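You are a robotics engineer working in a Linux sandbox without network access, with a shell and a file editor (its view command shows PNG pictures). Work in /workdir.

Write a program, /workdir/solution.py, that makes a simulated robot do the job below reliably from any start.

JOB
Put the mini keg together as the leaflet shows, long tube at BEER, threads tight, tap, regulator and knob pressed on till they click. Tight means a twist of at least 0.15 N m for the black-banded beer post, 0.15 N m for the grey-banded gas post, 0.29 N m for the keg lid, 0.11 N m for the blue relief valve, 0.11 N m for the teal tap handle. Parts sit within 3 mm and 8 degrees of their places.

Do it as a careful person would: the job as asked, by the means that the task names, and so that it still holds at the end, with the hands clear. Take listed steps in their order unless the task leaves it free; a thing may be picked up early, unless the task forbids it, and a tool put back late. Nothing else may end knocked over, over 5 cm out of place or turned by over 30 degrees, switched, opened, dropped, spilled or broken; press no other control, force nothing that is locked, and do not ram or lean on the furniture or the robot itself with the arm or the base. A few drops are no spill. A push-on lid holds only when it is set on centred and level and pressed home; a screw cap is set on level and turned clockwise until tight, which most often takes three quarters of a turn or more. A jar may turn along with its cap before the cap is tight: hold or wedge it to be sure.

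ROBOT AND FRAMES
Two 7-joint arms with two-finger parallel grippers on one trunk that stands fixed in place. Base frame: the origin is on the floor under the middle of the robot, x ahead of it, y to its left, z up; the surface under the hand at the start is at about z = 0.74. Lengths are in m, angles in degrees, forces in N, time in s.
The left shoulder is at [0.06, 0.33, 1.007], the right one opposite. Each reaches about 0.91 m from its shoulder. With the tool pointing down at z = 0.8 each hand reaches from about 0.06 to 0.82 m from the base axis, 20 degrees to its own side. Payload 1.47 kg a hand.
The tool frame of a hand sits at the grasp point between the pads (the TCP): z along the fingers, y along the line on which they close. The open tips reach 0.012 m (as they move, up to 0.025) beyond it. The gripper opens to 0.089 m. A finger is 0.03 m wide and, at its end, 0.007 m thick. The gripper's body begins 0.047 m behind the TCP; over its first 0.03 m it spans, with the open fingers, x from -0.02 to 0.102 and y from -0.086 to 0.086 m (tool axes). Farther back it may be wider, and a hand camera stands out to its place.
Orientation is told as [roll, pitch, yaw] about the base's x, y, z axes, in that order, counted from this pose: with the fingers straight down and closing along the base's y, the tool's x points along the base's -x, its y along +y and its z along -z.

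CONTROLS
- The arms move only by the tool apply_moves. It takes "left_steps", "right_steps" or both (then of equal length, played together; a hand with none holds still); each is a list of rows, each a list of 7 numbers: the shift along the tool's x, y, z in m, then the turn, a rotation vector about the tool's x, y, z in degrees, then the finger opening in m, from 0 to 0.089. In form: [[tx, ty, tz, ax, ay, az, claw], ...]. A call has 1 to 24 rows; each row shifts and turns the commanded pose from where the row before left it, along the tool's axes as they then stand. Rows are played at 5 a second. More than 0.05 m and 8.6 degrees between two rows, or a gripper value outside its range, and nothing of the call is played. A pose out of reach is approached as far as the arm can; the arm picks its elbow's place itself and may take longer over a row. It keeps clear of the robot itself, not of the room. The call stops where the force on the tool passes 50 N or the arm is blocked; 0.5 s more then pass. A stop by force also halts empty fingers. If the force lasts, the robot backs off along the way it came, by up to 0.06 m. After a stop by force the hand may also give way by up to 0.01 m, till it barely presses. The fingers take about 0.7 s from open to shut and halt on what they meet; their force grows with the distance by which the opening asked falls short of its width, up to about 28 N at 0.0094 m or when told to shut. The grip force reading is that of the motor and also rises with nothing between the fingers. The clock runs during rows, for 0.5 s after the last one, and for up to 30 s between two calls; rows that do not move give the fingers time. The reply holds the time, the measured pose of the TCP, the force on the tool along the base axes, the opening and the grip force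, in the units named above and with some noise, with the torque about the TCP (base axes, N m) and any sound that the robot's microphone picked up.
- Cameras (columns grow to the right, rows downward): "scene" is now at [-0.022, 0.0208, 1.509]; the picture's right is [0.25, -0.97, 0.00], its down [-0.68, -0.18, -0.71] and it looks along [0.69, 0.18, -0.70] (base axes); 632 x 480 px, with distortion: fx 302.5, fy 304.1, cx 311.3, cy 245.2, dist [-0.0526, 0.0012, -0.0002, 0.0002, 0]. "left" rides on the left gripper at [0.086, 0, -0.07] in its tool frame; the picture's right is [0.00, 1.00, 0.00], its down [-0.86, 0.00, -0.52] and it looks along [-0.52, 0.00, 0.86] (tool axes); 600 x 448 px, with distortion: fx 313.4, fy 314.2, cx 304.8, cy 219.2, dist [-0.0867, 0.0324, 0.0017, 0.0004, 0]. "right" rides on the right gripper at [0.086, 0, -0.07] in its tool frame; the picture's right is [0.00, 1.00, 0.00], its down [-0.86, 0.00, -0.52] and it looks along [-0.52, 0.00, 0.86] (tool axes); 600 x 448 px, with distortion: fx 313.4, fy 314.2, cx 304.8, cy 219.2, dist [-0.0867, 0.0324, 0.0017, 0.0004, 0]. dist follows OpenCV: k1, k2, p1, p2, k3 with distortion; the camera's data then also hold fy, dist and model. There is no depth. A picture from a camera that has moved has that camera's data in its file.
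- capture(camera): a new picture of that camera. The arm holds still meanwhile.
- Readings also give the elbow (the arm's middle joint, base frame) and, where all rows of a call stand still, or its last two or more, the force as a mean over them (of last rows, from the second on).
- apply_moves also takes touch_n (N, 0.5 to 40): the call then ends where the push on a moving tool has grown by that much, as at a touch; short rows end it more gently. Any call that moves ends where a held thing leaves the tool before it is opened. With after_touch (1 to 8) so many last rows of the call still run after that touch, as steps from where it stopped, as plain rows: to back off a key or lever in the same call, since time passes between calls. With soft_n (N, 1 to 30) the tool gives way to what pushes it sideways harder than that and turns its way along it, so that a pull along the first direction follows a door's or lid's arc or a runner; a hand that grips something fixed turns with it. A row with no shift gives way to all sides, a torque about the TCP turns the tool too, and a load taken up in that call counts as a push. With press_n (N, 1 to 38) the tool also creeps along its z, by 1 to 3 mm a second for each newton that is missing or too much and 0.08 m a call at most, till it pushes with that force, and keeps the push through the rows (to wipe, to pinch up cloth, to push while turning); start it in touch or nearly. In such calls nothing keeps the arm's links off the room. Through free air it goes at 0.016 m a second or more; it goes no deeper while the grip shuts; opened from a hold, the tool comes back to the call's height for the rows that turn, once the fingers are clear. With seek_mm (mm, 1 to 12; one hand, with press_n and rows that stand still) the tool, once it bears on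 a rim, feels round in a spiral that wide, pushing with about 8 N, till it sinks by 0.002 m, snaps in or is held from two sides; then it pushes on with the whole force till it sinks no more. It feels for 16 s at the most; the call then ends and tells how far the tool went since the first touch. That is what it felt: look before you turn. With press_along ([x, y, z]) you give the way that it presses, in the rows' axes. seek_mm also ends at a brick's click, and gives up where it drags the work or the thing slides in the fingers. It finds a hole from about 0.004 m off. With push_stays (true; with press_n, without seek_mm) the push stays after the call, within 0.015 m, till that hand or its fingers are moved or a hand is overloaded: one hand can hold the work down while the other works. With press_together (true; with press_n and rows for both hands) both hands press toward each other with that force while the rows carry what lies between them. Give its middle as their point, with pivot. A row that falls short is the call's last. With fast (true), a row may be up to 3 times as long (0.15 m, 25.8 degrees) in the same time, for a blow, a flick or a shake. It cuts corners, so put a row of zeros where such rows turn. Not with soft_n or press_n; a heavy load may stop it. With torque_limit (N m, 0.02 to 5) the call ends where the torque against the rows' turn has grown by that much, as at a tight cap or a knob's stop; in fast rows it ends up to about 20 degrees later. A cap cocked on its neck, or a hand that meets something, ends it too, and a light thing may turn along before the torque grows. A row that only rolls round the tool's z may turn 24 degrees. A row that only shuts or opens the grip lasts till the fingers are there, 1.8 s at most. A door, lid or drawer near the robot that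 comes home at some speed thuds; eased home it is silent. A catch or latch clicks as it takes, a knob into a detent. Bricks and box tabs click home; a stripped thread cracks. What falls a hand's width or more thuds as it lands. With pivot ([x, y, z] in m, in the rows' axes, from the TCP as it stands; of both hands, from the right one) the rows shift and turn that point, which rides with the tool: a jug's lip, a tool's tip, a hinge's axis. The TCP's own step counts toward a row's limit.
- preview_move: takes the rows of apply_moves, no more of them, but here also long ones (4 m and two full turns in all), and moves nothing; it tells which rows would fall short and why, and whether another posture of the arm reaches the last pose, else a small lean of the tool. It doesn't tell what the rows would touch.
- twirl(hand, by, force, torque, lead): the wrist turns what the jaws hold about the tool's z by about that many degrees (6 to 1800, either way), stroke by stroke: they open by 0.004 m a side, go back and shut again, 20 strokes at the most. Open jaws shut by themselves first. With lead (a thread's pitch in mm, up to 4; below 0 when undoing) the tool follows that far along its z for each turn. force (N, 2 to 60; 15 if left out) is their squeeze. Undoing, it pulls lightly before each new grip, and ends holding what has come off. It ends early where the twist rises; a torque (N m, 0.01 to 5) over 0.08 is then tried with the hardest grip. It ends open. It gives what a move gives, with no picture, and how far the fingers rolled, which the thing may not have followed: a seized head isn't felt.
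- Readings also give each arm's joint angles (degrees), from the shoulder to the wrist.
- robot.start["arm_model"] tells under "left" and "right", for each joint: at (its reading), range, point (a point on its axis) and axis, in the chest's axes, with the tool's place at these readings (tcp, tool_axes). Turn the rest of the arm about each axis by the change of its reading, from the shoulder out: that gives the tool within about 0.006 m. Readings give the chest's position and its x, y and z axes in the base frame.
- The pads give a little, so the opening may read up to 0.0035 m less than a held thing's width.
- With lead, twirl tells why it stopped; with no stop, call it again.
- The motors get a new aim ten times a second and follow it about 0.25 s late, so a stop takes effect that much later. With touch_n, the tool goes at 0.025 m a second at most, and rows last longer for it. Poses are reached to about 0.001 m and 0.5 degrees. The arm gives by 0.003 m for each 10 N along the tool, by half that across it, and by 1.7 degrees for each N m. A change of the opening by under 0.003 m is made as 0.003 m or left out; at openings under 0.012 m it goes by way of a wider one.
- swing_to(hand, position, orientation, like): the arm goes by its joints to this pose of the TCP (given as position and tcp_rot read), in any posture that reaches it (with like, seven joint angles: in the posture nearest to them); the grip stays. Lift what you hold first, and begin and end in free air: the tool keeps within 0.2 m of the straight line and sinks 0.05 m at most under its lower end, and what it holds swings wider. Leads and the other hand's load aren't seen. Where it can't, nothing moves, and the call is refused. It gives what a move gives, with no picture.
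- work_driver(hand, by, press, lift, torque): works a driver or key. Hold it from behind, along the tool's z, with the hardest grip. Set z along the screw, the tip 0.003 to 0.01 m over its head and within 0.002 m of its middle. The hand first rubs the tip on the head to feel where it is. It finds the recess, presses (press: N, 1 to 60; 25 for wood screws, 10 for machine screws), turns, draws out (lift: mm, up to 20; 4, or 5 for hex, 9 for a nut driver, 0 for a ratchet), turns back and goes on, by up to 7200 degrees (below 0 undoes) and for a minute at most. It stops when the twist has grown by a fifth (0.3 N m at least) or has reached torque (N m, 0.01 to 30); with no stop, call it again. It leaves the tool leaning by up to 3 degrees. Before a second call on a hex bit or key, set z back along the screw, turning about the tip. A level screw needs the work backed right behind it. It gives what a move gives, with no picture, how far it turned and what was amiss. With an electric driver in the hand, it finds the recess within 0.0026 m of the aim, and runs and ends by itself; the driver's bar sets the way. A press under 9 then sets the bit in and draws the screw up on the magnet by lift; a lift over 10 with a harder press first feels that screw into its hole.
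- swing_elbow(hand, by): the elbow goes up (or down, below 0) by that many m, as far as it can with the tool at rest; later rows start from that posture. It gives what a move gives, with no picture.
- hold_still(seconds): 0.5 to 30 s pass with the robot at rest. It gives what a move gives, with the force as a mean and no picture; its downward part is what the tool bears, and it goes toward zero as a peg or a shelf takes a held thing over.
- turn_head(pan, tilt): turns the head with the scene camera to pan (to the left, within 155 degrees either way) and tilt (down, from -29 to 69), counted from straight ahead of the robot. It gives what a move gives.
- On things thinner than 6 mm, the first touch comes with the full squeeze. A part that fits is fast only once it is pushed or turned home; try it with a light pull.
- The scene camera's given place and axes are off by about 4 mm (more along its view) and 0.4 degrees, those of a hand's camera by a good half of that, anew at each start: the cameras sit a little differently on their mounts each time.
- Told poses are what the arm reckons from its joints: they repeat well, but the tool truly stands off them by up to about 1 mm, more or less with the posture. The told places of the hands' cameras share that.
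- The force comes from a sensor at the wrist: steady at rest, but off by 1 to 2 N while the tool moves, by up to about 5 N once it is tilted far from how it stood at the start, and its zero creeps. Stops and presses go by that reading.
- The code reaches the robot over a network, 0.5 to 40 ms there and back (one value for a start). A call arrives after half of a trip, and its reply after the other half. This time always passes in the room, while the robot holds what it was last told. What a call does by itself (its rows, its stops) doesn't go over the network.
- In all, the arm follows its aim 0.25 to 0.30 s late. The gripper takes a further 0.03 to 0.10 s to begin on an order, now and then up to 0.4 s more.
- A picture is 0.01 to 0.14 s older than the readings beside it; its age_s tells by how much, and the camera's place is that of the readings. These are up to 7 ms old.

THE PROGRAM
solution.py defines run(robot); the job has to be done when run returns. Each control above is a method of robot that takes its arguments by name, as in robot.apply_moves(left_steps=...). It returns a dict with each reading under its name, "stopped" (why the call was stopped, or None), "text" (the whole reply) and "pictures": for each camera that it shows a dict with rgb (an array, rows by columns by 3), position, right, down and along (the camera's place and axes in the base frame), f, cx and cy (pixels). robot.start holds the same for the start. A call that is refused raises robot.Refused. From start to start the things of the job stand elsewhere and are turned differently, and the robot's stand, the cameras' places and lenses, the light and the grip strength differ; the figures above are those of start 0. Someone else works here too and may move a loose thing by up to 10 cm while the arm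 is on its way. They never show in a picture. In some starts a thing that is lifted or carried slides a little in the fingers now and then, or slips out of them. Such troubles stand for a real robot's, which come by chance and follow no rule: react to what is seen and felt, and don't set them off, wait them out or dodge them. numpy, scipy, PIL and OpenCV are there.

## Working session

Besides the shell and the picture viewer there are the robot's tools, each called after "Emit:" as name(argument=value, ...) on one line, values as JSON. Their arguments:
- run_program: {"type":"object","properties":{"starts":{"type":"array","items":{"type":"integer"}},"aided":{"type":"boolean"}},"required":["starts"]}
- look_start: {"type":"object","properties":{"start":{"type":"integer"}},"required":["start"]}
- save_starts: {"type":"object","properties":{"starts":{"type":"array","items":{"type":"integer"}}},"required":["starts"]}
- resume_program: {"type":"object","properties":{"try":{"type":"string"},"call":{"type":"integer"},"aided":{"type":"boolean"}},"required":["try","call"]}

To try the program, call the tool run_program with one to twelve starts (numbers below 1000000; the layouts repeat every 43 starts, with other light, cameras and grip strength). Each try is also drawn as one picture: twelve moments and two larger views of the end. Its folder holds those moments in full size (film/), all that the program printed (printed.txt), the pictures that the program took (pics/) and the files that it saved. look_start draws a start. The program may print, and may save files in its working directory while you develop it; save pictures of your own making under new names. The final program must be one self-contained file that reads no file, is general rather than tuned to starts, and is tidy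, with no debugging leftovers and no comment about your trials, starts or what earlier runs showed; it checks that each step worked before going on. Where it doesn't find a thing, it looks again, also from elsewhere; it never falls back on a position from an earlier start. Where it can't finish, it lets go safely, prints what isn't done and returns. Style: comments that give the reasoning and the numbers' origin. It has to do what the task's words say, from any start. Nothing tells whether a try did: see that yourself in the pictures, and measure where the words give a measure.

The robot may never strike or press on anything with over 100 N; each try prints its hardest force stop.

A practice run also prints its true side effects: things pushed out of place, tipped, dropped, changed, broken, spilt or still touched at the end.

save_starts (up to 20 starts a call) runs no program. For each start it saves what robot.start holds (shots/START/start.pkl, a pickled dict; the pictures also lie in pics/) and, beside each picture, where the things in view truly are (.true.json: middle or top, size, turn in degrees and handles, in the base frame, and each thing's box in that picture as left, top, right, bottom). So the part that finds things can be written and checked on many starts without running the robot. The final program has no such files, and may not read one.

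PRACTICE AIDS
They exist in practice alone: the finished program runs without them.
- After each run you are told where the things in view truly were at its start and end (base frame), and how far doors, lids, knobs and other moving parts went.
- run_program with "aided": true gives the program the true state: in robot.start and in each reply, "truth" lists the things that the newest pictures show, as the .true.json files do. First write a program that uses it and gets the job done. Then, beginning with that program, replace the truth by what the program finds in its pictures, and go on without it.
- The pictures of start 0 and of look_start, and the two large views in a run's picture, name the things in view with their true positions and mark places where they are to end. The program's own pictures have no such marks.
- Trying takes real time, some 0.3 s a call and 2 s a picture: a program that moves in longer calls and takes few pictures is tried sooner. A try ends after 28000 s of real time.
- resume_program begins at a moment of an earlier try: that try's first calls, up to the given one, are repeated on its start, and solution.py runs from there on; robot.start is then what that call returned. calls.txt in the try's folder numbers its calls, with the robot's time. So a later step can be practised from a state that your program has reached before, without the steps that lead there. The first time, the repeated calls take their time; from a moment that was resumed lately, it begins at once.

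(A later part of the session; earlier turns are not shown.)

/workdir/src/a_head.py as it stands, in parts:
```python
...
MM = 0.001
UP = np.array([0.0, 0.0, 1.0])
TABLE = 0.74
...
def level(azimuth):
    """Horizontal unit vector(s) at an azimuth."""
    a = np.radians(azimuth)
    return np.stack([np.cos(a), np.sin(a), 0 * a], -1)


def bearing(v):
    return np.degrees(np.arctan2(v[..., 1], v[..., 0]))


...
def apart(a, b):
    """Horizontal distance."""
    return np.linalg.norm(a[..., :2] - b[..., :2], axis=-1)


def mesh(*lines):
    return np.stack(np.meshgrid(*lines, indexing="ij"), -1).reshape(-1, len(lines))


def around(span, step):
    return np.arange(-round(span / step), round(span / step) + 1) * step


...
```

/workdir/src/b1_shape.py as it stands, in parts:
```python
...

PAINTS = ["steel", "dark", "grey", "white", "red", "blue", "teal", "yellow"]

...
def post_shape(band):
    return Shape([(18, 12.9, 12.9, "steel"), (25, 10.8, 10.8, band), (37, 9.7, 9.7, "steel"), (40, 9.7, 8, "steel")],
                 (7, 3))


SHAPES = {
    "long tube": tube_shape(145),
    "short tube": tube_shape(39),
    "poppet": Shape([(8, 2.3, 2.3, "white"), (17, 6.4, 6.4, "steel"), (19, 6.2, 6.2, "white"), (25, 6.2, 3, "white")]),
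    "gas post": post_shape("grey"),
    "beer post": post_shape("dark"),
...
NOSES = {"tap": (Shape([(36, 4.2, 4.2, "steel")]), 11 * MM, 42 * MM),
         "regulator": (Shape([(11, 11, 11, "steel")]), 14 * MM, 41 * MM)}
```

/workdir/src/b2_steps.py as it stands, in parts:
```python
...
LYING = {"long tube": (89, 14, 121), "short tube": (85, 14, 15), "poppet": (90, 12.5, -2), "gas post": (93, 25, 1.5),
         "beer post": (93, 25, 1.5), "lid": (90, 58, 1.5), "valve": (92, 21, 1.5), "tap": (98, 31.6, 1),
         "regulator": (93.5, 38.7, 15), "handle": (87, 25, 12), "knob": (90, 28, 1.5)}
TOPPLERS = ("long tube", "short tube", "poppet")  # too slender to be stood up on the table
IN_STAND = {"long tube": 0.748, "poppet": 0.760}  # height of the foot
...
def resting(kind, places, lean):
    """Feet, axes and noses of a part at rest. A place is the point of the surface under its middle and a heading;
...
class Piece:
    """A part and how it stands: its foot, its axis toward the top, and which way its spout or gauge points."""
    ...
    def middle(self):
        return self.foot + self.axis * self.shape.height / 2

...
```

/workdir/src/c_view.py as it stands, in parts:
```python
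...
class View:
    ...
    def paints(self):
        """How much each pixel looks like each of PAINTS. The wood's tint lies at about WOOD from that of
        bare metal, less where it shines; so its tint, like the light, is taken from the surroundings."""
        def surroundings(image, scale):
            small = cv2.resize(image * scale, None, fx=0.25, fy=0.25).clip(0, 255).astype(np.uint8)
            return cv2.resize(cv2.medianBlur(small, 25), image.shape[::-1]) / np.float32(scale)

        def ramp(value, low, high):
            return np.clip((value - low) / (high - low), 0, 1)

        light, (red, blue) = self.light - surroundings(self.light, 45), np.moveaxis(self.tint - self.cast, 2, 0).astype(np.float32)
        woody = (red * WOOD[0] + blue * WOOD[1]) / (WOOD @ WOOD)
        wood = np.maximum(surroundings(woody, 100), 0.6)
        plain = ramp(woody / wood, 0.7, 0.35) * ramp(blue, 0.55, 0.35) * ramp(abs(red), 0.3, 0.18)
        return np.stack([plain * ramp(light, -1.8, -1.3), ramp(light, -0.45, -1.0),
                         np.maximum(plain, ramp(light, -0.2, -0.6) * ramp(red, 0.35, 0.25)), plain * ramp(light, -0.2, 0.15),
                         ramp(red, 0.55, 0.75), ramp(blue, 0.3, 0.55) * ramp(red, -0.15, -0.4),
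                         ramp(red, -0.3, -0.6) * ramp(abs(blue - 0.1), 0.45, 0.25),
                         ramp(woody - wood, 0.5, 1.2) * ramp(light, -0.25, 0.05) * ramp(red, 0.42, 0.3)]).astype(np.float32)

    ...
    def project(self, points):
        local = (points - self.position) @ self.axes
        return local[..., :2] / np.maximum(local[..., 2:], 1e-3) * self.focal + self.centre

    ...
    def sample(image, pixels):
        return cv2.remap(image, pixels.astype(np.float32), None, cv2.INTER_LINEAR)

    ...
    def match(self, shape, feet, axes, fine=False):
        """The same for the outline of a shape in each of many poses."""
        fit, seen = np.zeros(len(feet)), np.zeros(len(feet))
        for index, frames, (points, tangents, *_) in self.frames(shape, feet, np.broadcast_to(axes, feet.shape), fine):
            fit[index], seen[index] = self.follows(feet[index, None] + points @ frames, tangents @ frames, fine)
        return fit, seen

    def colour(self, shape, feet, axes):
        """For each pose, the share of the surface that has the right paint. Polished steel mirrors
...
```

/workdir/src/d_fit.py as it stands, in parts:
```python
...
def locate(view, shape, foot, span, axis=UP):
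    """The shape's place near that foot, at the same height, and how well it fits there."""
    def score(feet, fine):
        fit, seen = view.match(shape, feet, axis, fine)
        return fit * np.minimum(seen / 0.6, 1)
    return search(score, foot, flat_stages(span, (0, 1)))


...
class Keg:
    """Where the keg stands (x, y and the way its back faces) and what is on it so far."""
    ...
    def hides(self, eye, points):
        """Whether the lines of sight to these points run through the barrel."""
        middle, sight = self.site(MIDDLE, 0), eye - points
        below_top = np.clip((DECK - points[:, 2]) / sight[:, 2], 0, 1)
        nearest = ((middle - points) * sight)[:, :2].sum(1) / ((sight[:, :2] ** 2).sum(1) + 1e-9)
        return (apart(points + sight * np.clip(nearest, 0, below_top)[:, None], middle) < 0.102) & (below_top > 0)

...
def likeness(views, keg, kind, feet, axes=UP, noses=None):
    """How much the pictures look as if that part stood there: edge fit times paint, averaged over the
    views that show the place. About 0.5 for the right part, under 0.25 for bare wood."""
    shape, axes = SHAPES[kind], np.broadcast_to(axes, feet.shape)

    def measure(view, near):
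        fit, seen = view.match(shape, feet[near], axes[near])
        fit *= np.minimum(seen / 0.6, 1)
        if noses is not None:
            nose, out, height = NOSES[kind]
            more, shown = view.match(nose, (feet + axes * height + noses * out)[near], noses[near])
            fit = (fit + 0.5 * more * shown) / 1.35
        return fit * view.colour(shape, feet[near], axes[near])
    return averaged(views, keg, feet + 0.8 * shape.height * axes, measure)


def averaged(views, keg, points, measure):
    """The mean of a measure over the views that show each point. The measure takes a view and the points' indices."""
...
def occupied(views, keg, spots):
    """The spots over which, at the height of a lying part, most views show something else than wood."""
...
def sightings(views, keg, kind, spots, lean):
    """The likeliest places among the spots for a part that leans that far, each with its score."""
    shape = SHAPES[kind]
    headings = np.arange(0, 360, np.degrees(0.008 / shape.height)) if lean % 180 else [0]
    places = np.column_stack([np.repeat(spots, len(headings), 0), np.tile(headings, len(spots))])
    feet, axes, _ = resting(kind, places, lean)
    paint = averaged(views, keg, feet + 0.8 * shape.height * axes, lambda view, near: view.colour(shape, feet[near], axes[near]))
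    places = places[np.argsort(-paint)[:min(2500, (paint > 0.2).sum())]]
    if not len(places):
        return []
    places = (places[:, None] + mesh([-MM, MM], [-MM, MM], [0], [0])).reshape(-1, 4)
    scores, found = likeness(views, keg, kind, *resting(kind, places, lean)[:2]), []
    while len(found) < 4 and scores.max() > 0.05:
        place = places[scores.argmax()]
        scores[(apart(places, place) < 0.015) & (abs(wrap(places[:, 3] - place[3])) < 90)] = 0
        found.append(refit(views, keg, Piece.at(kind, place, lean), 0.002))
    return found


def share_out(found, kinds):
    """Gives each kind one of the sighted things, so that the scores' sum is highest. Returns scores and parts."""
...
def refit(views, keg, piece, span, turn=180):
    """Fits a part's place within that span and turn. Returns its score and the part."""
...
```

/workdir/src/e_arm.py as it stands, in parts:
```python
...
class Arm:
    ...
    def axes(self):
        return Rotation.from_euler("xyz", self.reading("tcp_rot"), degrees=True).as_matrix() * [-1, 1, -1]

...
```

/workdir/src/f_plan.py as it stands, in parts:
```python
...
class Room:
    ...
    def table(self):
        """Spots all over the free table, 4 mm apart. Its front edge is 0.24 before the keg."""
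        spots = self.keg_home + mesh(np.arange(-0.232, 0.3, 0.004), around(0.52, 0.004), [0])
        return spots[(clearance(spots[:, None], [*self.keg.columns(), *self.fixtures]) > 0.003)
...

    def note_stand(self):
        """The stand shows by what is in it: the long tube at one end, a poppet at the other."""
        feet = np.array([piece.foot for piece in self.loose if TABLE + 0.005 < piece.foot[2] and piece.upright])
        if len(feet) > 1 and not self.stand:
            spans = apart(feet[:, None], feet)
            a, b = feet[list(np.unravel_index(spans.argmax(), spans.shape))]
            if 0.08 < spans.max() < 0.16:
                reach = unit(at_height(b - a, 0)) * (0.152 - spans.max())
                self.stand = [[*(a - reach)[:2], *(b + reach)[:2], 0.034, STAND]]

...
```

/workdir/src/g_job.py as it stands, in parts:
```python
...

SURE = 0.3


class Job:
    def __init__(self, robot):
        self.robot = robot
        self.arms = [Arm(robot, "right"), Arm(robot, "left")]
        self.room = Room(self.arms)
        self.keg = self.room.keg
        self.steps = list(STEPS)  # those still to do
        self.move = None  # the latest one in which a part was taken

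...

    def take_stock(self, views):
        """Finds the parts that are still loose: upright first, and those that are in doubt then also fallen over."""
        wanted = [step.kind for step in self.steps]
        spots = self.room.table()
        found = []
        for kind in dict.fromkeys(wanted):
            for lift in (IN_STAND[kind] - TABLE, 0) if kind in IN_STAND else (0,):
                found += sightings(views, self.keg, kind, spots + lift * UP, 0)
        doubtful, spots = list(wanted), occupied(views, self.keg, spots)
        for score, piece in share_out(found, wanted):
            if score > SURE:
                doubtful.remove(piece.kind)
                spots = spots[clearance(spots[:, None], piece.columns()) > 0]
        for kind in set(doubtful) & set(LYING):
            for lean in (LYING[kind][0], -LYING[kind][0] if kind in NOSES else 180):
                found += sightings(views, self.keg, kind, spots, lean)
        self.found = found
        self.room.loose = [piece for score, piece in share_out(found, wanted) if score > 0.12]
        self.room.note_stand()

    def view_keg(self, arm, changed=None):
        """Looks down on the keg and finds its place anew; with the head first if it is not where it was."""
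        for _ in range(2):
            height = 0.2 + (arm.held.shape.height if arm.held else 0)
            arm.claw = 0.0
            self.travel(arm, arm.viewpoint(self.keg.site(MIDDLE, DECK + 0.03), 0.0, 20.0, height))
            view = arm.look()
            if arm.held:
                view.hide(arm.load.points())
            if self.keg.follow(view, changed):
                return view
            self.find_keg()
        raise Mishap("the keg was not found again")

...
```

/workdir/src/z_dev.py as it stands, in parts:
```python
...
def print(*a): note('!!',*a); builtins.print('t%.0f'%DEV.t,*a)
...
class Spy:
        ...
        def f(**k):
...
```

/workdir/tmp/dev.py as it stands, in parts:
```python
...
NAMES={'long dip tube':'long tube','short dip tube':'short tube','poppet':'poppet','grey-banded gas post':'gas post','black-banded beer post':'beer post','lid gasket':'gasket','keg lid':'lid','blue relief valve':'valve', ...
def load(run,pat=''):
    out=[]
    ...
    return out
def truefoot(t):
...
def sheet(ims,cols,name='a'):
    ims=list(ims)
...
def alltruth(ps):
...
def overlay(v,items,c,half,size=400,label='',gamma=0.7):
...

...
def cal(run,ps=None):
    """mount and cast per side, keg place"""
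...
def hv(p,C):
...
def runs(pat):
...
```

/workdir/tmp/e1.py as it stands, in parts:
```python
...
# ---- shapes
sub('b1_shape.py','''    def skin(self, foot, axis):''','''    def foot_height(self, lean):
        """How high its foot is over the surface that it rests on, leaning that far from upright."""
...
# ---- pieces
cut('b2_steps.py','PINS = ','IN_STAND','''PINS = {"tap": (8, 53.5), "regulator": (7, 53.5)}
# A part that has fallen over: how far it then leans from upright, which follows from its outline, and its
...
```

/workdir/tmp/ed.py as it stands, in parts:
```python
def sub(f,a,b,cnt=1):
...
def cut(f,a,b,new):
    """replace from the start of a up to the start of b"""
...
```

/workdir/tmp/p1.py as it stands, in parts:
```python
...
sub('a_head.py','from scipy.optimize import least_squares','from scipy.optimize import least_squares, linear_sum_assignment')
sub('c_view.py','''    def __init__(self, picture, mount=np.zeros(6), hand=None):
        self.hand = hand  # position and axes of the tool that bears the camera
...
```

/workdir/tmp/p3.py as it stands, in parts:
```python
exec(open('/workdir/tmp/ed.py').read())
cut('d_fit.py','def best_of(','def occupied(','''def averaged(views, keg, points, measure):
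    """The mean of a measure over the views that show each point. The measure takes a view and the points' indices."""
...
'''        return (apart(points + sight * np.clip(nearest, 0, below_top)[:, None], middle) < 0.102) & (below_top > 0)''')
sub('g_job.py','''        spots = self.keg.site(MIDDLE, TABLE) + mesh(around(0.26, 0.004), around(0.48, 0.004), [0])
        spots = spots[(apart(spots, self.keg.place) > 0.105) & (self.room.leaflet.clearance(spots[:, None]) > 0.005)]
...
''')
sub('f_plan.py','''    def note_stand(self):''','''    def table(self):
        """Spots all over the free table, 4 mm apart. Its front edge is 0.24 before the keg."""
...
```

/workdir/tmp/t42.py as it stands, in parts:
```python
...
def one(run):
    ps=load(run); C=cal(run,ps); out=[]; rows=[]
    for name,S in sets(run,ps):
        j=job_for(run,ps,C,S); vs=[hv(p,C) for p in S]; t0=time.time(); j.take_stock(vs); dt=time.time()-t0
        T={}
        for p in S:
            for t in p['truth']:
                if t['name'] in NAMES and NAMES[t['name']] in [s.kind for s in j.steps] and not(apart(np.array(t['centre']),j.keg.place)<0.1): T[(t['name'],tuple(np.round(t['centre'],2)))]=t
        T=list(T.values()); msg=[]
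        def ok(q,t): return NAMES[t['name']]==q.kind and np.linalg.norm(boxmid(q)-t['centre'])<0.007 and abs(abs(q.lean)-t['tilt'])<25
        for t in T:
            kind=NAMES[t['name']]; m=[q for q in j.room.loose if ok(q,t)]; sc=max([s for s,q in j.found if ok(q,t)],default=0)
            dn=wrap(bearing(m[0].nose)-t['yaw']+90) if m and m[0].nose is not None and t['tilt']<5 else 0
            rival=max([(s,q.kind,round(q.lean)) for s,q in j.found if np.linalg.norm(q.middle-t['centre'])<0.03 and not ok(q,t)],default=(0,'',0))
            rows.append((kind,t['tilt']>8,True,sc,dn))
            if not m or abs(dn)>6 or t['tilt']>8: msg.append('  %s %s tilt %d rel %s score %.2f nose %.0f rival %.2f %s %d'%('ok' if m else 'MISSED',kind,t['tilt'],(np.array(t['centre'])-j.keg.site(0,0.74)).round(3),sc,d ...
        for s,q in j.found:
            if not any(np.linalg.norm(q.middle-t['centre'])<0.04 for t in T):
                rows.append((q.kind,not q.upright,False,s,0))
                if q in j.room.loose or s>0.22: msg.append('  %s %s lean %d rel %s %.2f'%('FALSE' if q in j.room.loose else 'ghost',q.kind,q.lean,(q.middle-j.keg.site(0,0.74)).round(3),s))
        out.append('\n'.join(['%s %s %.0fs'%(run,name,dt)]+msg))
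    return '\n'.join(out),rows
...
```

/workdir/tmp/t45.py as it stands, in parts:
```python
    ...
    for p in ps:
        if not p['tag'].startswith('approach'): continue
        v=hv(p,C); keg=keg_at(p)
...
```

View /workdir/tmp/a.png

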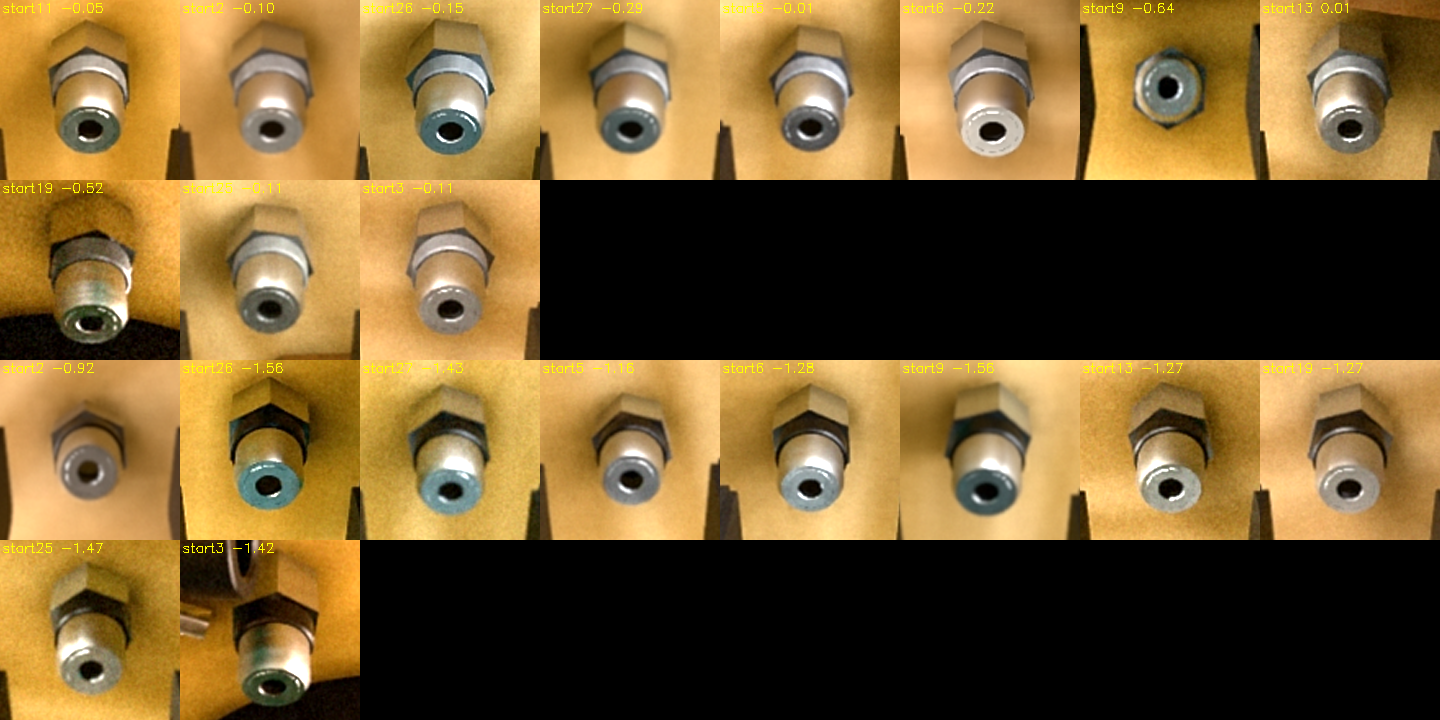

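```bash
cd /workdir; grep -h -B1 "slipped out" runs/02[3-6]*/log.txt | grep -v '^--' | cut -c1-130 | grep -v '!!'; cat > tmp/p4.py <<'E'
exec(open('/workdir/tmp/ed.py').read())
sub('b1_shape.py','PAINTS = ["steel", "dark", "grey", "white",','PAINTS = ["steel", "dark", "grey", "pale", "white",')
sub('b1_shape.py','"gas post": post_shape("grey")','"gas post": post_shape("pale")')
sub('c_view.py','''ramp(red, 0.35, 0.25)), plain * ramp(light, -0.2, 0.15),''','''ramp(red, 0.35, 0.25)),
                         plain * ramp(light, -1.1, -0.7), plain * ramp(light, -0.2, 0.15),''')
cut('d_fit.py','''        if noses is not None:
            nose, out''','''    return averaged(views, keg, feet + 0.8''','''        fit *= view.colour(shape, feet[near], axes[near])
        if noses is None:
            return fit
        nose, out, height = NOSES[kind]
        roots = (feet + axes * height + noses * out)[near]
        more, shown = view.match(nose, roots, noses[near])
        return fit * (0.7 + 1.2 * more * shown * (0.3 + 0.7 * view.colour(nose, roots, noses[near])))
''')
cut('d_fit.py','''    places = places[np.argsort(-paint)''','''    while len(found) < 4''','''    places, found = places[paint > 0.25], []
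    if not len(places):
        return found
    scores = likeness(views, keg, kind, *resting(kind, places, lean)[:2])
    places = (places[np.argsort(-scores)[:400], None] + mesh([-MM, MM], [-MM, MM], [0], [0])).reshape(-1, 4)
    scores = likeness(views, keg, kind, *resting(kind, places, lean)[:2])
''')
cut('g_job.py','    def take_stock(','    def view_keg(','''    def take_stock(self, views):
        """Finds the parts that are still loose, upright or fallen over."""
        wanted = [step.kind for step in self.steps]
        spots, found = self.room.table(), []
        taken = occupied(views, self.keg, spots)
        for kind in dict.fromkeys(wanted):
            found += sightings(views, self.keg, kind, spots + (IN_STAND.get(kind, TABLE) - TABLE) * UP, 0)
            for lean in FALLEN[kind]:
                found += sightings(views, self.keg, kind, taken, lean)
        self.found = found = [(score * self.room.likely(piece), piece) for score, piece in found]
        self.room.loose = [piece for score, piece in share_out(found, wanted) if score > 0.14]
        self.room.note_stand()

''')
sub('g_job.py','SURE = 0.3\n\n\nclass Job:','class Job:')
sub('b2_steps.py','''TOPPLERS =''','''# The leans that a part can end up with after a fall; one with a spout or gauge can lie on either side.
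FALLEN = {**{kind: [lean] for kind, (lean, *_) in LYING.items()}, "gasket": [], "lid": [180], "knob": [90, 180],
          "tap": [98, -98], "regulator": [93.5, -93.5]}
TOPPLERS =''')
sub('b2_steps.py',''' "lid": (90, 58, 1.5),''','')
sub('f_plan.py','''    def note_stand(self):''','''    def likely(self, piece):
        """A weight for a sighting: less for a fallen part, and less toward the neighbouring kits and under the leaflet."""
        x, y, _ = piece.middle - self.keg_home
        return (1 if abs(piece.lean) < 5 else 0.9) * (1 if x < 0.255 and abs(y) < 0.445 else 0.4)

    def note_stand(self):''')
E
python3 tmp/p4.py;  sed -i "s/if q in j.room.loose or s>0.22/if q in j.room.loose or s>0.18/" tmp/t42.py; OMP_NUM_THREADS=1 timeout 570 python3 tmp/t42.py '026_*' '024_start[26]' '024_start21' '024_start27' > tmp/o1; cat tmp/o1
```

```text
#108 t174.3 l fly n24  0.6497 0.1656 1.0082 h-173.6 t-0.1 F0.7,0.1,0.3  g0.0/22 q3=25 q7=-151 row 3: the held thing left the tool
#134 t209.6 l fly n7  0.6453 0.1897 1.0162 h90.1 t-5.2 F0.2,0.4,-0.4  g0.0/21 q3=8 q7=102 row 2: the held thing left the tool
#160 t244.4 l fly n8  0.6430 0.1954 0.9841 h82.4 t-4.9 F0.2,0.3,0.4  g0.0/22 q3=28 q7=100 row 1: the held thing left the tool
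#188 t281.1 l fly n8  0.6416 0.1969 1.0080 h89.8 t-4.9 F0.2,0.1,0.4  g0.0/22 q3=34 q7=109 row 3: the held thing left the tool
#216 t317.8 l fly n8  0.6390 0.2152 1.0094 h89.9 t0.2 F0.3,0.2,0.4  g0.0/22 q3=39 q7=112 row 3: the held thing left the tool
#244 t355.0 l fly n10  0.6322 0.2429 1.0157 h82.7 t0.2 F0.1,0.4,0.0  g0.0/22 q3=10 q7=94 row 3: the held thing left the tool
#141 t231.1 l rise n2  0.6518 -0.1164 0.9831 h-87.1 t25.1 F-0.9,0.8,-0.4  g0.0/23 q3=29 q7=-53 row 2: the held thing left the tool
#316 t435.2 r fly n19  0.7181 -0.2065 0.9962 h43.8 t9.9 F-0.5,0.0,0.1  g0.0/19 q3=12 q7=-33 row 11: the held thing left the tool h
#425 t679.0 r rise n2  0.5741 -0.2858 0.8190 h88.2 t0.0 F-0.2,-0.2,0.5  g0.0/18 q3=-1 q7=-84 row 2: the held thing left the tool
#385 t498.7 r fly n15  0.5710 -0.2872 0.8110 h22.5 t-0.2 F0.1,-0.3,-0.2  g0.0/19 q3=2 q7=-17 row 1: the held thing left the tool
#90 t167.9 r fly n24  0.5221 -0.2812 0.9146 h97.6 t55.0 F0.2,-2.3,0.5  g0.0/21 q3=-6 q7=-137 row 4: the held thing left the tool s
026_start13 first 30s
026_start13 026 20s
  MISSED gasket tilt 0 rel [-0.12  -0.131  0.003] score 0.43 nose 0 rival 0.47 knob 90
  ok beer post tilt 90 rel [-0.081  0.344  0.012] score 0.38 nose 0 rival 0.29 gas post 93
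  MISSED gas post tilt 83 rel [-0.159 -0.126  0.014] score 0.33 nose 0 rival 0.29 beer post 93
  MISSED valve tilt 90 rel [-0.172  0.039  0.011] score 0.40 nose 0 rival 0.40 valve 0
  ok handle tilt 87 rel [-0.133  0.057  0.012] score 0.67 nose 0 rival 0.30 handle 87
  ok knob tilt 89 rel [-0.123 -0.128  0.013] score 0.47 nose 0 rival 0.43 gasket 0
  ghost long tube lean 0 rel [-0.229  0.176  0.081] 0.24
  ghost long tube lean 89 rel [-0.227  0.443  0.006] 0.28
  ghost long tube lean 89 rel [-0.228  0.241  0.006] 0.29
  ghost short tube lean 85 rel [ 0.216 -0.428  0.006] 0.24
  ghost poppet lean 0 rel [ 0.246 -0.426  0.032] 0.21
  FALSE gas post lean 0 rel [ 0.204 -0.437  0.02 ] 0.19
026_start13 026+ 42s
  MISSED gasket tilt 0 rel [-0.12  -0.131  0.003] score 0.42 nose 0 rival 0.48 knob 90
  ok beer post tilt 90 rel [-0.081  0.344  0.012] score 0.40 nose 0 rival 0.31 gas post 93
  MISSED gas post tilt 83 rel [-0.159 -0.126  0.014] score 0.31 nose 0 rival 0.28 beer post 93
  MISSED valve tilt 90 rel [-0.172  0.039  0.011] score 0.41 nose 0 rival 0.41 valve 0
  ok handle tilt 87 rel [-0.133  0.057  0.012] score 0.64 nose 0 rival 0.25 handle 87
  ok knob tilt 89 rel [-0.123 -0.128  0.013] score 0.48 nose 0 rival 0.42 gasket 0
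  ghost long tube lean 0 rel [-0.229  0.176  0.081] 0.24
  ghost short tube lean 85 rel [ 0.216 -0.428  0.006] 0.26
  ghost gas post lean 0 rel [ 0.204 -0.437  0.02 ] 0.19
  FALSE gas post lean 93 rel [ 0.215 -0.433  0.013] 0.23
  ghost gas post lean 93 rel [ 0.207 -0.444  0.013] 0.20
026_start19 first 23s
  ok short tube tilt 85 rel [0.152 0.154 0.005] score 0.25 nose 0 rival 0.00  0
026_start19 026 15s
  ok short tube tilt 85 rel [0.15  0.15  0.005] score 0.28 nose 0 rival 0.00  0
  MISSED gasket tilt 0 rel [-0.135  0.187  0.003] score 0.17 nose 0 rival 0.26 regulator -94
  ok beer post tilt 96 rel [-0.064  0.264  0.012] score 0.35 nose 0 rival 0.30 gas post 93
  ok regulator tilt 102 rel [-0.122  0.185  0.018] score 0.26 nose 0 rival 0.25 gas post 93
  MISSED handle tilt 0 rel [-0.047 -0.207  0.045] score 0.00 nose 0 rival 0.22 handle 0
026_start19 026+ 26s
  ok short tube tilt 85 rel [0.15  0.15  0.005] score 0.32 nose 0 rival 0.00  0
  MISSED gasket tilt 0 rel [-0.135  0.187  0.003] score 0.16 nose 0 rival 0.26 gas post 93
  ok beer post tilt 96 rel [-0.064  0.264  0.012] score 0.37 nose 0 rival 0.31 gas post 93
  ok regulator tilt 102 rel [-0.122  0.185  0.018] score 0.22 nose 0 rival 0.26 gas post 93
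  MISSED handle tilt 0 rel [-0.047 -0.207  0.045] score 0.00 nose 0 rival 0.23 handle 0
026_start25 first 62s
026_start25 027 29s
  ok tap tilt 99 rel [-0.096 -0.362  0.01 ] score 0.38 nose 0 rival 0.31 tap -98
  ok gas post tilt 90 rel [-0.22  -0.18   0.012] score 0.34 nose 0 rival 0.27 beer post 93
  ok regulator tilt 93 rel [-0.194  0.214  0.014] score 0.23 nose 0 rival 0.20 regulator -94
  ok knob tilt 180 rel [ 0.055 -0.196  0.007] score 0.57 nose 0 rival 0.48 knob 0
  ghost long tube lean 0 rel [-0.212  0.174  0.081] 0.19
  ghost long tube lean 89 rel [0.254 0.396 0.006] 0.33
026_start25 027+ 61s
  ok tap tilt 99 rel [-0.096 -0.362  0.01 ] score 0.36 nose 0 rival 0.31 tap -98
  ok gas post tilt 90 rel [-0.22  -0.18   0.012] score 0.34 nose 0 rival 0.26 beer post 93
  ok regulator tilt 93 rel [-0.194  0.214  0.014] score 0.24 nose 0 rival 0.20 regulator -94
  ok knob tilt 180 rel [ 0.055 -0.196  0.007] score 0.57 nose 0 rival 0.49 knob 0
026_start3 first 28s
  MISSED beer post tilt 0 rel [-0.156  0.028  0.02 ] score 0.41 nose 0 rival 0.29 gas post 0
  MISSED gas post tilt 0 rel [0.216 0.351 0.02 ] score 0.25 nose 0 rival 0.40 beer post 0
026_start3 027 21s
  ok beer post tilt 90 rel [-0.19  -0.313  0.012] score 0.40 nose 0 rival 0.35 gas post 93
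  ok tap tilt 99 rel [-0.179  0.007  0.01 ] score 0.34 nose 0 rival 0.23 tap -98
  ok gas post tilt 97 rel [-0.141 -0.177  0.012] score 0.33 nose 0 rival 0.28 beer post 93
  MISSED valve tilt 90 rel [-0.177 -0.083  0.011] score 0.43 nose 0 rival 0.48 valve 0
026_start3 027+ 39s
  ok beer post tilt 90 rel [-0.19  -0.313  0.012] score 0.42 nose 0 rival 0.34 gas post 93
  ok tap tilt 99 rel [-0.179  0.007  0.01 ] score 0.36 nose 0 rival 0.24 tap -98
  ok gas post tilt 97 rel [-0.141 -0.177  0.012] score 0.34 nose 0 rival 0.28 beer post 93
  MISSED valve tilt 90 rel [-0.177 -0.083  0.011] score 0.45 nose 0 rival 0.47 valve 0
024_start2 first 24s
024_start2 034 8s
024_start2 048 11s
024_start2 058 7s
  FALSE regulator lean 0 rel [-0.052  0.123  0.032] 0.14
024_start6 first 24s
024_start6 052 6s
  ok tap tilt 99 rel [ 0.073 -0.158  0.01 ] score 0.36 nose 0 rival 0.24 tap -98
024_start6 061 4s
  ok regulator tilt 93 rel [ 0.093 -0.35   0.014] score 0.38 nose 0 rival 0.32 regulator -94
024_start21 first 27s
024_start21 028 11s
024_start21 028+ 21s
024_start27 first 22s
024_start27 044 4s
024_start27 054 5s
  ok tap tilt 99 rel [ 0.162 -0.063  0.01 ] score 0.30 nose 0 rival 0.22 tap -98
024_start27 064 3s
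  FALSE regulator lean -93 rel [ 0.152 -0.055  0.015] 0.15
long tube  up    true [0.31 0.33 0.34] med 0.40 false [0.19 0.24 0.24]
long tube  lying true [] med 0.00 false [0.28 0.29 0.33]
short tube up    true [0.29 0.33 0.34] med 0.39 false [0.07 0.09]
short tube lying true [0.25 0.28 0.32] med 0.28 false [0.18 0.24 0.26]
poppet     up    true [0.37 0.4  0.4 ] med 0.51 false [0.12 0.14 0.21]
poppet     lying true [] med 0.00 false [0.08 0.13 0.14]
gas post   up    true [0.19 0.25 0.25] med 0.29 false [0.13 0.19 0.19]
gas post   lying true [0.31 0.33 0.33] med 0.34 false [0.1  0.2  0.23]
beer post  up    true [0.34 0.36 0.37] med 0.40 false [0.09 0.13 0.13]
beer post  lying true [0.35 0.37 0.38] med 0.39 false [0.07 0.07 0.07]
gasket     up    true [0.16 0.17 0.42] med 0.60 false [0.09 0.09 0.09]
lid        up    true [0.34 0.38 0.47] med 0.58 false [0.13 0.14 0.15]
lid        lying true [] med 0.00 false [0.03 0.04 0.05]
valve      up    true [0.49 0.54 0.56] med 0.63 false []
valve      lying true [0.4  0.41 0.43] med 0.42 false [0.03 0.03 0.03]
tap        up    true [0.23 0.25 0.26] med 0.36 false [0.02 0.02 0.06]
tap        lying true [0.3  0.34 0.36] med 0.36 false [0.09 0.09 0.11]
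regulator  up    true [0.2  0.25 0.25] med 0.28 false [0.13 0.14 0.14]
regulator  lying true [0.22 0.23 0.24] med 0.24 false [0.13 0.15 0.16]
handle     up    true [0.   0.   0.46] med 0.52 false []
handle     lying true [0.64 0.67] med 0.66 false []
knob       up    true [0.55 0.56 0.57] med 0.59 false [0.05]
knob       lying true [0.47 0.48 0.57] med 0.53 false [0.08]
```

```bash
cd /workdir; cat > tmp/t46.py <<'E'
exec(open('/workdir/tmp/dev.py').read())
def rel(v):
    small=cv2.resize(v.light*45,None,fx=0.25,fy=0.25).clip(0,255).astype(np.uint8)
    return (v.light-cv2.resize(cv2.medianBlur(small,25),v.light.shape[::-1])/45).astype(np.float32)
for run in runs('02[46]_*'):
    ps=load(run); C=cal(run,ps); S=[p for p in ps if p['cam']!='scene'][:14]; vs=[hv(p,C) for p in S]; keg=Keg(); keg.place=C['keg']
    for kind in('gas post','beer post'):
        t=[t for t in alltruth(S) if NAMES[t['name']]==kind][0]; f=truefoot(t); sh=SHAPES[kind]
        s,q=refit(vs,keg,Piece('beer post',f),0.003); out=[]
        for v in vs:
            fit,seen=v.match(sh,q.foot[None],UP)
            if seen[0]<0.9 or keg.hides(v.position,q.foot[None]+0.02*UP)[0]: continue
            g,_=locate(v,sh,q.foot,0.002)
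            d=v.position-g; size=7e-3*np.hypot(*d[:2])/(d@d)*313
            a=bearing(d)+np.arange(-40,41,10.); P=np.vstack([g+0.0108*level(a)+z*UP for z in(0.0215,0.023)])
            px=v.project(P)[None]; L=v.sample(rel(v),px)[0]; T=v.sample(v.tint,px)[0]-v.cast
            out.append((size,np.median(L),np.median(T@WOOD/(WOOD@WOOD))))
        print(run[4:],kind[:4],' | '.join('%.1fpx %.2f w%.1f'%o for o in sorted(out)[::-1][:4]))
E
python3 tmp/t46.py
```

```text
start11 gas  2.7px -0.31 w-0.3 | 2.7px 0.39 w-0.2 | 2.7px -0.16 w0.1 | 2.6px -1.30 w1.3
start11 beer 3.0px -1.80 w1.7 | 3.0px -1.87 w1.1 | 2.9px -1.75 w1.9 | 2.8px -1.84 w1.3
start2 gas  2.7px -0.29 w-0.2 | 2.7px -0.22 w-0.1 | 2.6px -0.31 w0.2 | 2.3px -0.21 w-0.2
start2 beer 2.9px -1.65 w2.3 | 2.2px -1.47 w2.4 | 0.9px -1.01 w1.4
start21 gas  1.9px -0.28 w0.2 | 1.7px -1.16 w1.3
start21 beer 2.7px -1.90 w1.1 | 2.6px -1.38 w1.4 | 2.4px -1.31 w1.6 | 2.3px -0.36 w0.0
start26 gas  2.9px -0.11 w-0.2 | 2.7px -0.07 w-0.1 | 2.4px -1.37 w0.6 | 2.0px -1.30 w0.4
start26 beer 2.8px -2.03 w0.9 | 2.7px -2.10 w0.8 | 2.5px -1.86 w1.4 | 2.4px -2.12 w0.7
start27 gas  2.8px -1.19 w0.9 | 2.8px -1.25 w1.0 | 2.8px -1.29 w0.6 | 2.0px -1.22 w0.9
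start27 beer 2.8px -1.75 w1.0 | 2.8px -1.61 w2.0 | 2.7px -1.54 w0.9 | 2.6px -1.82 w1.9
start5 gas  2.7px -0.91 w1.2 | 2.6px -0.99 w0.7 | 2.3px -0.11 w-0.1 | 2.0px -0.21 w-0.0
start5 beer 2.9px -1.85 w1.9 | 2.5px -1.78 w2.3 | 1.1px -0.89 w1.0
start6 gas  3.2px -1.15 w0.1 | 2.9px -1.33 w0.3 | 2.8px -0.91 w-0.1 | 2.7px -1.18 w0.2
start6 beer 2.9px -1.73 w1.7 | 2.8px -1.79 w2.2 | 2.8px -1.96 w1.7 | 2.8px -1.51 w1.2
start9 gas  2.8px -0.52 w-0.1 | 2.8px -0.22 w-0.1 | 2.0px -1.55 w1.6 | 1.9px -0.39 w0.0
start9 beer 2.8px -1.65 w1.7 | 2.7px -1.93 w1.9 | 2.3px -1.31 w0.9 | 2.2px -1.57 w2.5
start13 gas  3.1px -1.46 w1.1 | 2.9px -1.06 w1.3 | 2.9px -1.54 w1.7 | 2.5px -1.01 w-0.1
start13 beer 3.0px -1.79 w1.8 | 3.0px -1.76 w1.7 | 2.8px -1.89 w1.9 | 2.8px -1.94 w1.6
start19 gas  2.9px -1.71 w1.2 | 2.9px -1.47 w1.7 | 2.8px -0.44 w-0.1 | 1.8px -0.05 w-0.3
start19 beer 3.1px -1.75 w1.8 | 2.8px -1.68 w2.2 | 2.1px -1.55 w2.2 | 1.3px -0.92 w0.5
start25 gas  2.9px -1.30 w2.0 | 2.9px -1.20 w1.2 | 2.8px -1.21 w0.8 | 2.7px -0.79 w-0.1
start25 beer 2.8px -1.38 w0.8 | 2.6px -1.56 w0.8 | 2.5px -1.18 w0.6 | 2.4px -1.65 w1.2
start3 gas  2.9px -1.30 w1.7 | 2.6px -1.15 w1.0 | 1.5px -1.13 w1.2
start3 beer 2.9px -1.35 w1.6 | 2.9px -1.33 w1.6 | 2.1px -1.38 w1.8 | 1.9px -1.26 w1.6
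```

```bash
cd /workdir; cat > tmp/t47.py <<'E'
exec(open('/workdir/tmp/dev.py').read())
ims=[]
for run in ('024_start27','026_start13','026_start25','026_start3','026_start19'):
    ps=load(run); C=cal(run,ps); S=[p for p in ps if p['cam']!='scene'][:14]; vs=[hv(p,C) for p in S]; keg=Keg(); keg.place=C['keg']
    for kind in('gas post','beer post'):
        t=[t for t in alltruth(S) if NAMES[t['name']]==kind][0]; f=truefoot(t); sh=SHAPES[kind]; out=[]
        for v in vs:
            fit,seen=v.match(sh,f[None],UP)
            if seen[0]<0.9 or keg.hides(v.position,f[None]+0.02*UP)[0]: continue
            d=v.position-f; size=7e-3*np.hypot(*d[:2])/(d@d)*313
            out.append((size,overlay(v,[],v.project(f+0.02*UP),26,175,'%s %s az%.0f'%(run[9:],kind[:4],bearing(d)),gamma=1)))
        out=[o[1] for o in sorted(out,key=lambda o:-o[0])[:4]]; ims+=out+[out[0]*0]*(4-len(out))
sheet(ims,8)
E
python3 tmp/t47.py
```

```text
(no output)
```

View /workdir/tmp/a.png

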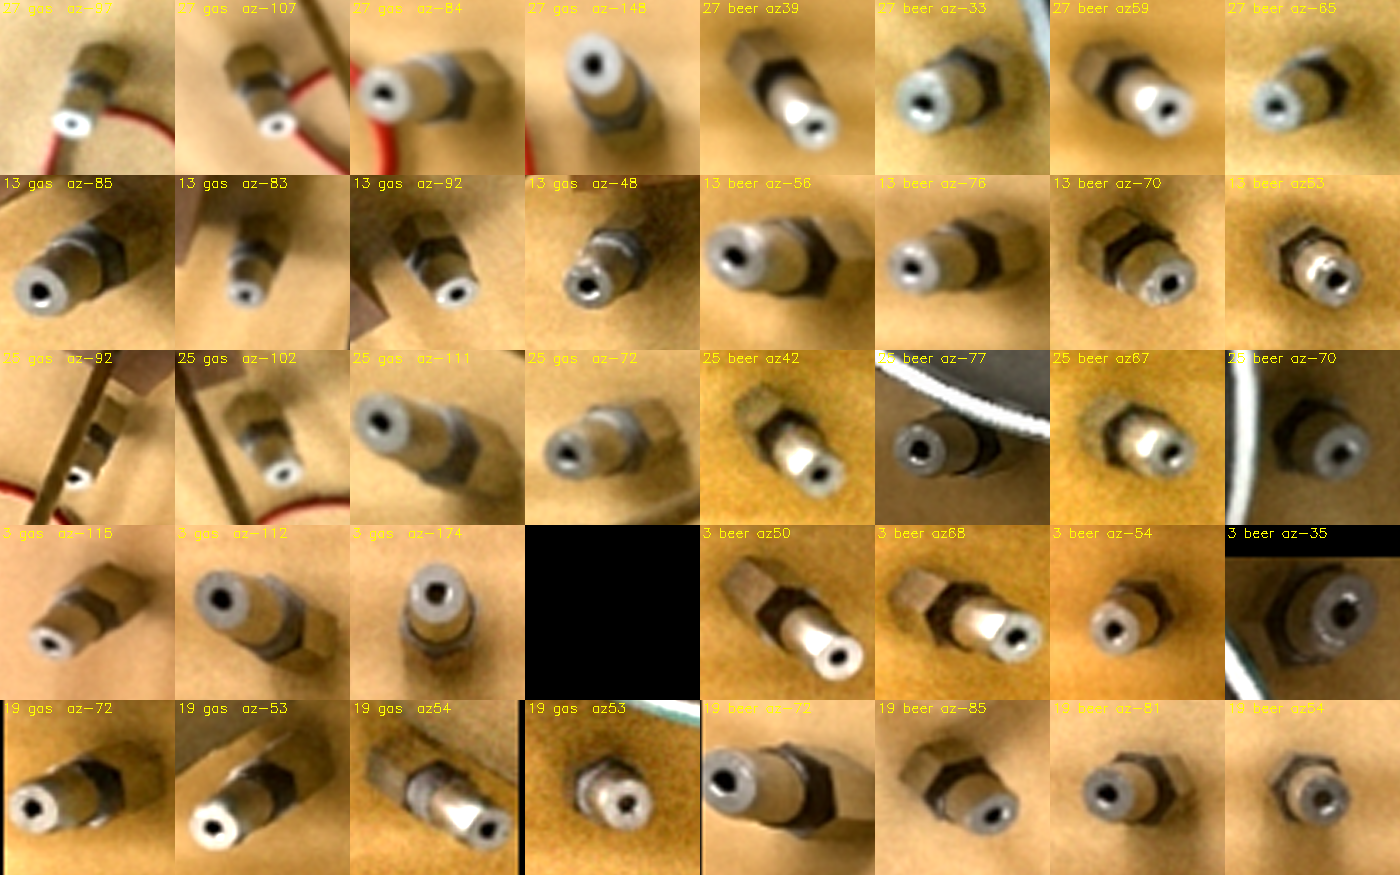

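```bash
cd /workdir; cat > tmp/t48.py <<'E'
exec(open('/workdir/tmp/dev.py').read())
def band(views,keg,post,mode):
    def measure(view,_):
        foot,_=locate(view,post.shape,post.foot,0.0014,post.axis)
        _,frames,_=next(view.frames(post.shape,foot[None],post.axis[None],True))
        out=level(around(100,10.)); P=np.vstack([0.011*out+z*UP for z in(0.021,0.024)])
        px=view.project(foot+P@frames[0])[None]
        if mode==0: return view.sample(view.paints[PAINTS.index('pale')],px).mean()
        if mode==1: return view.sample(view.paints[0],px).mean()
        return -np.percentile(view.sample(view.tint,px)[0].__sub__(view.cast)@WOOD/(WOOD@WOOD),25)
    return averaged(views,keg,post.middle[None],measure)[0]
for run in runs('02[46]_*'):
    ps=load(run); C=cal(run,ps); S=[p for p in ps if p['cam']!='scene'][:14]; vs=[hv(p,C) for p in S]; keg=Keg(); keg.place=C['keg']; out=[]
    for kind in('gas post','beer post'):
        t=[t for t in alltruth(S) if NAMES[t['name']]==kind][0]; f=truefoot(t); sh=SHAPES[kind]
        s,q=refit(vs,keg,Piece('beer post',f),0.003); out.append([band(vs,keg,q,m) for m in range(3)])
        close=[np.nan]*3
        for p in ps:
            if p['tag'].startswith('approach'):
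                v=hv(p,C)
                if apart(v.hand[0],f)<0.02 and any(apart(np.array(u['centre']),f)<0.005 and u['tilt']<5 for u in p['truth']):
                    s,q=refit([v],keg,Piece('beer post',f),0.004); close=[band([v],keg,q,m)*1.3 for m in range(3)]; break
        out.append(close)
    print('%-8s'%run[4:],'gas',np.round(out[0],2),'beer',np.round(out[2],2),'  close gas',np.round(out[1],2),'beer',np.round(out[3],2))
E
python3 tmp/t48.py
```

```text
start11  gas [0.55 0.56 0.06] beer [ 0.07  0.07 -0.8 ]   close gas [0.92 0.92 0.32] beer [nan nan nan]
start2   gas [ 0.54  0.54 -0.11] beer [ 0.05  0.06 -0.46]   close gas [0.94 0.94 0.21] beer [ 0.25  0.25 -0.39]
start21  gas [ 0.44  0.49 -0.33] beer [ 0.15  0.16 -0.93]   close gas [nan nan nan] beer [nan nan nan]
start26  gas [0.62 0.68 0.  ] beer [ 0.01  0.02 -1.02]   close gas [0.91 0.92 0.14] beer [ 0.03  0.16 -0.97]
start27  gas [ 0.3   0.33 -0.26] beer [ 0.08  0.14 -0.68]   close gas [0.84 0.85 0.12] beer [ 0.11  0.29 -0.55]
start5   gas [ 0.54  0.56 -0.07] beer [ 0.09  0.1  -0.6 ]   close gas [0.93 0.93 0.15] beer [ 0.11  0.33 -0.38]
start6   gas [ 0.47  0.6  -0.03] beer [ 0.11  0.13 -0.77]   close gas [0.96 0.97 0.14] beer [ 0.1   0.19 -0.64]
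start9   gas [ 0.33  0.41 -0.22] beer [ 0.05  0.08 -0.64]   close gas [ 0.23  0.35 -0.8 ] beer [ 0.12  0.24 -0.41]
start13  gas [ 0.38  0.45 -0.01] beer [ 0.07  0.08 -0.75]   close gas [0.96 0.96 0.31] beer [ 0.17  0.22 -0.69]
start19  gas [ 0.43  0.44 -0.31] beer [ 0.05  0.07 -0.52]   close gas [ 0.86  0.89 -0.05] beer [ 0.19  0.21 -0.37]
start25  gas [ 0.42  0.46 -0.07] beer [ 0.14  0.2  -0.58]   close gas [0.96 0.96 0.39] beer [ 0.18  0.24 -0.64]
start3   gas [ 0.26  0.28 -0.17] beer [ 0.11  0.11 -1.06]   close gas [0.94 0.94 0.34] beer [ 0.12  0.13 -0.51]
```

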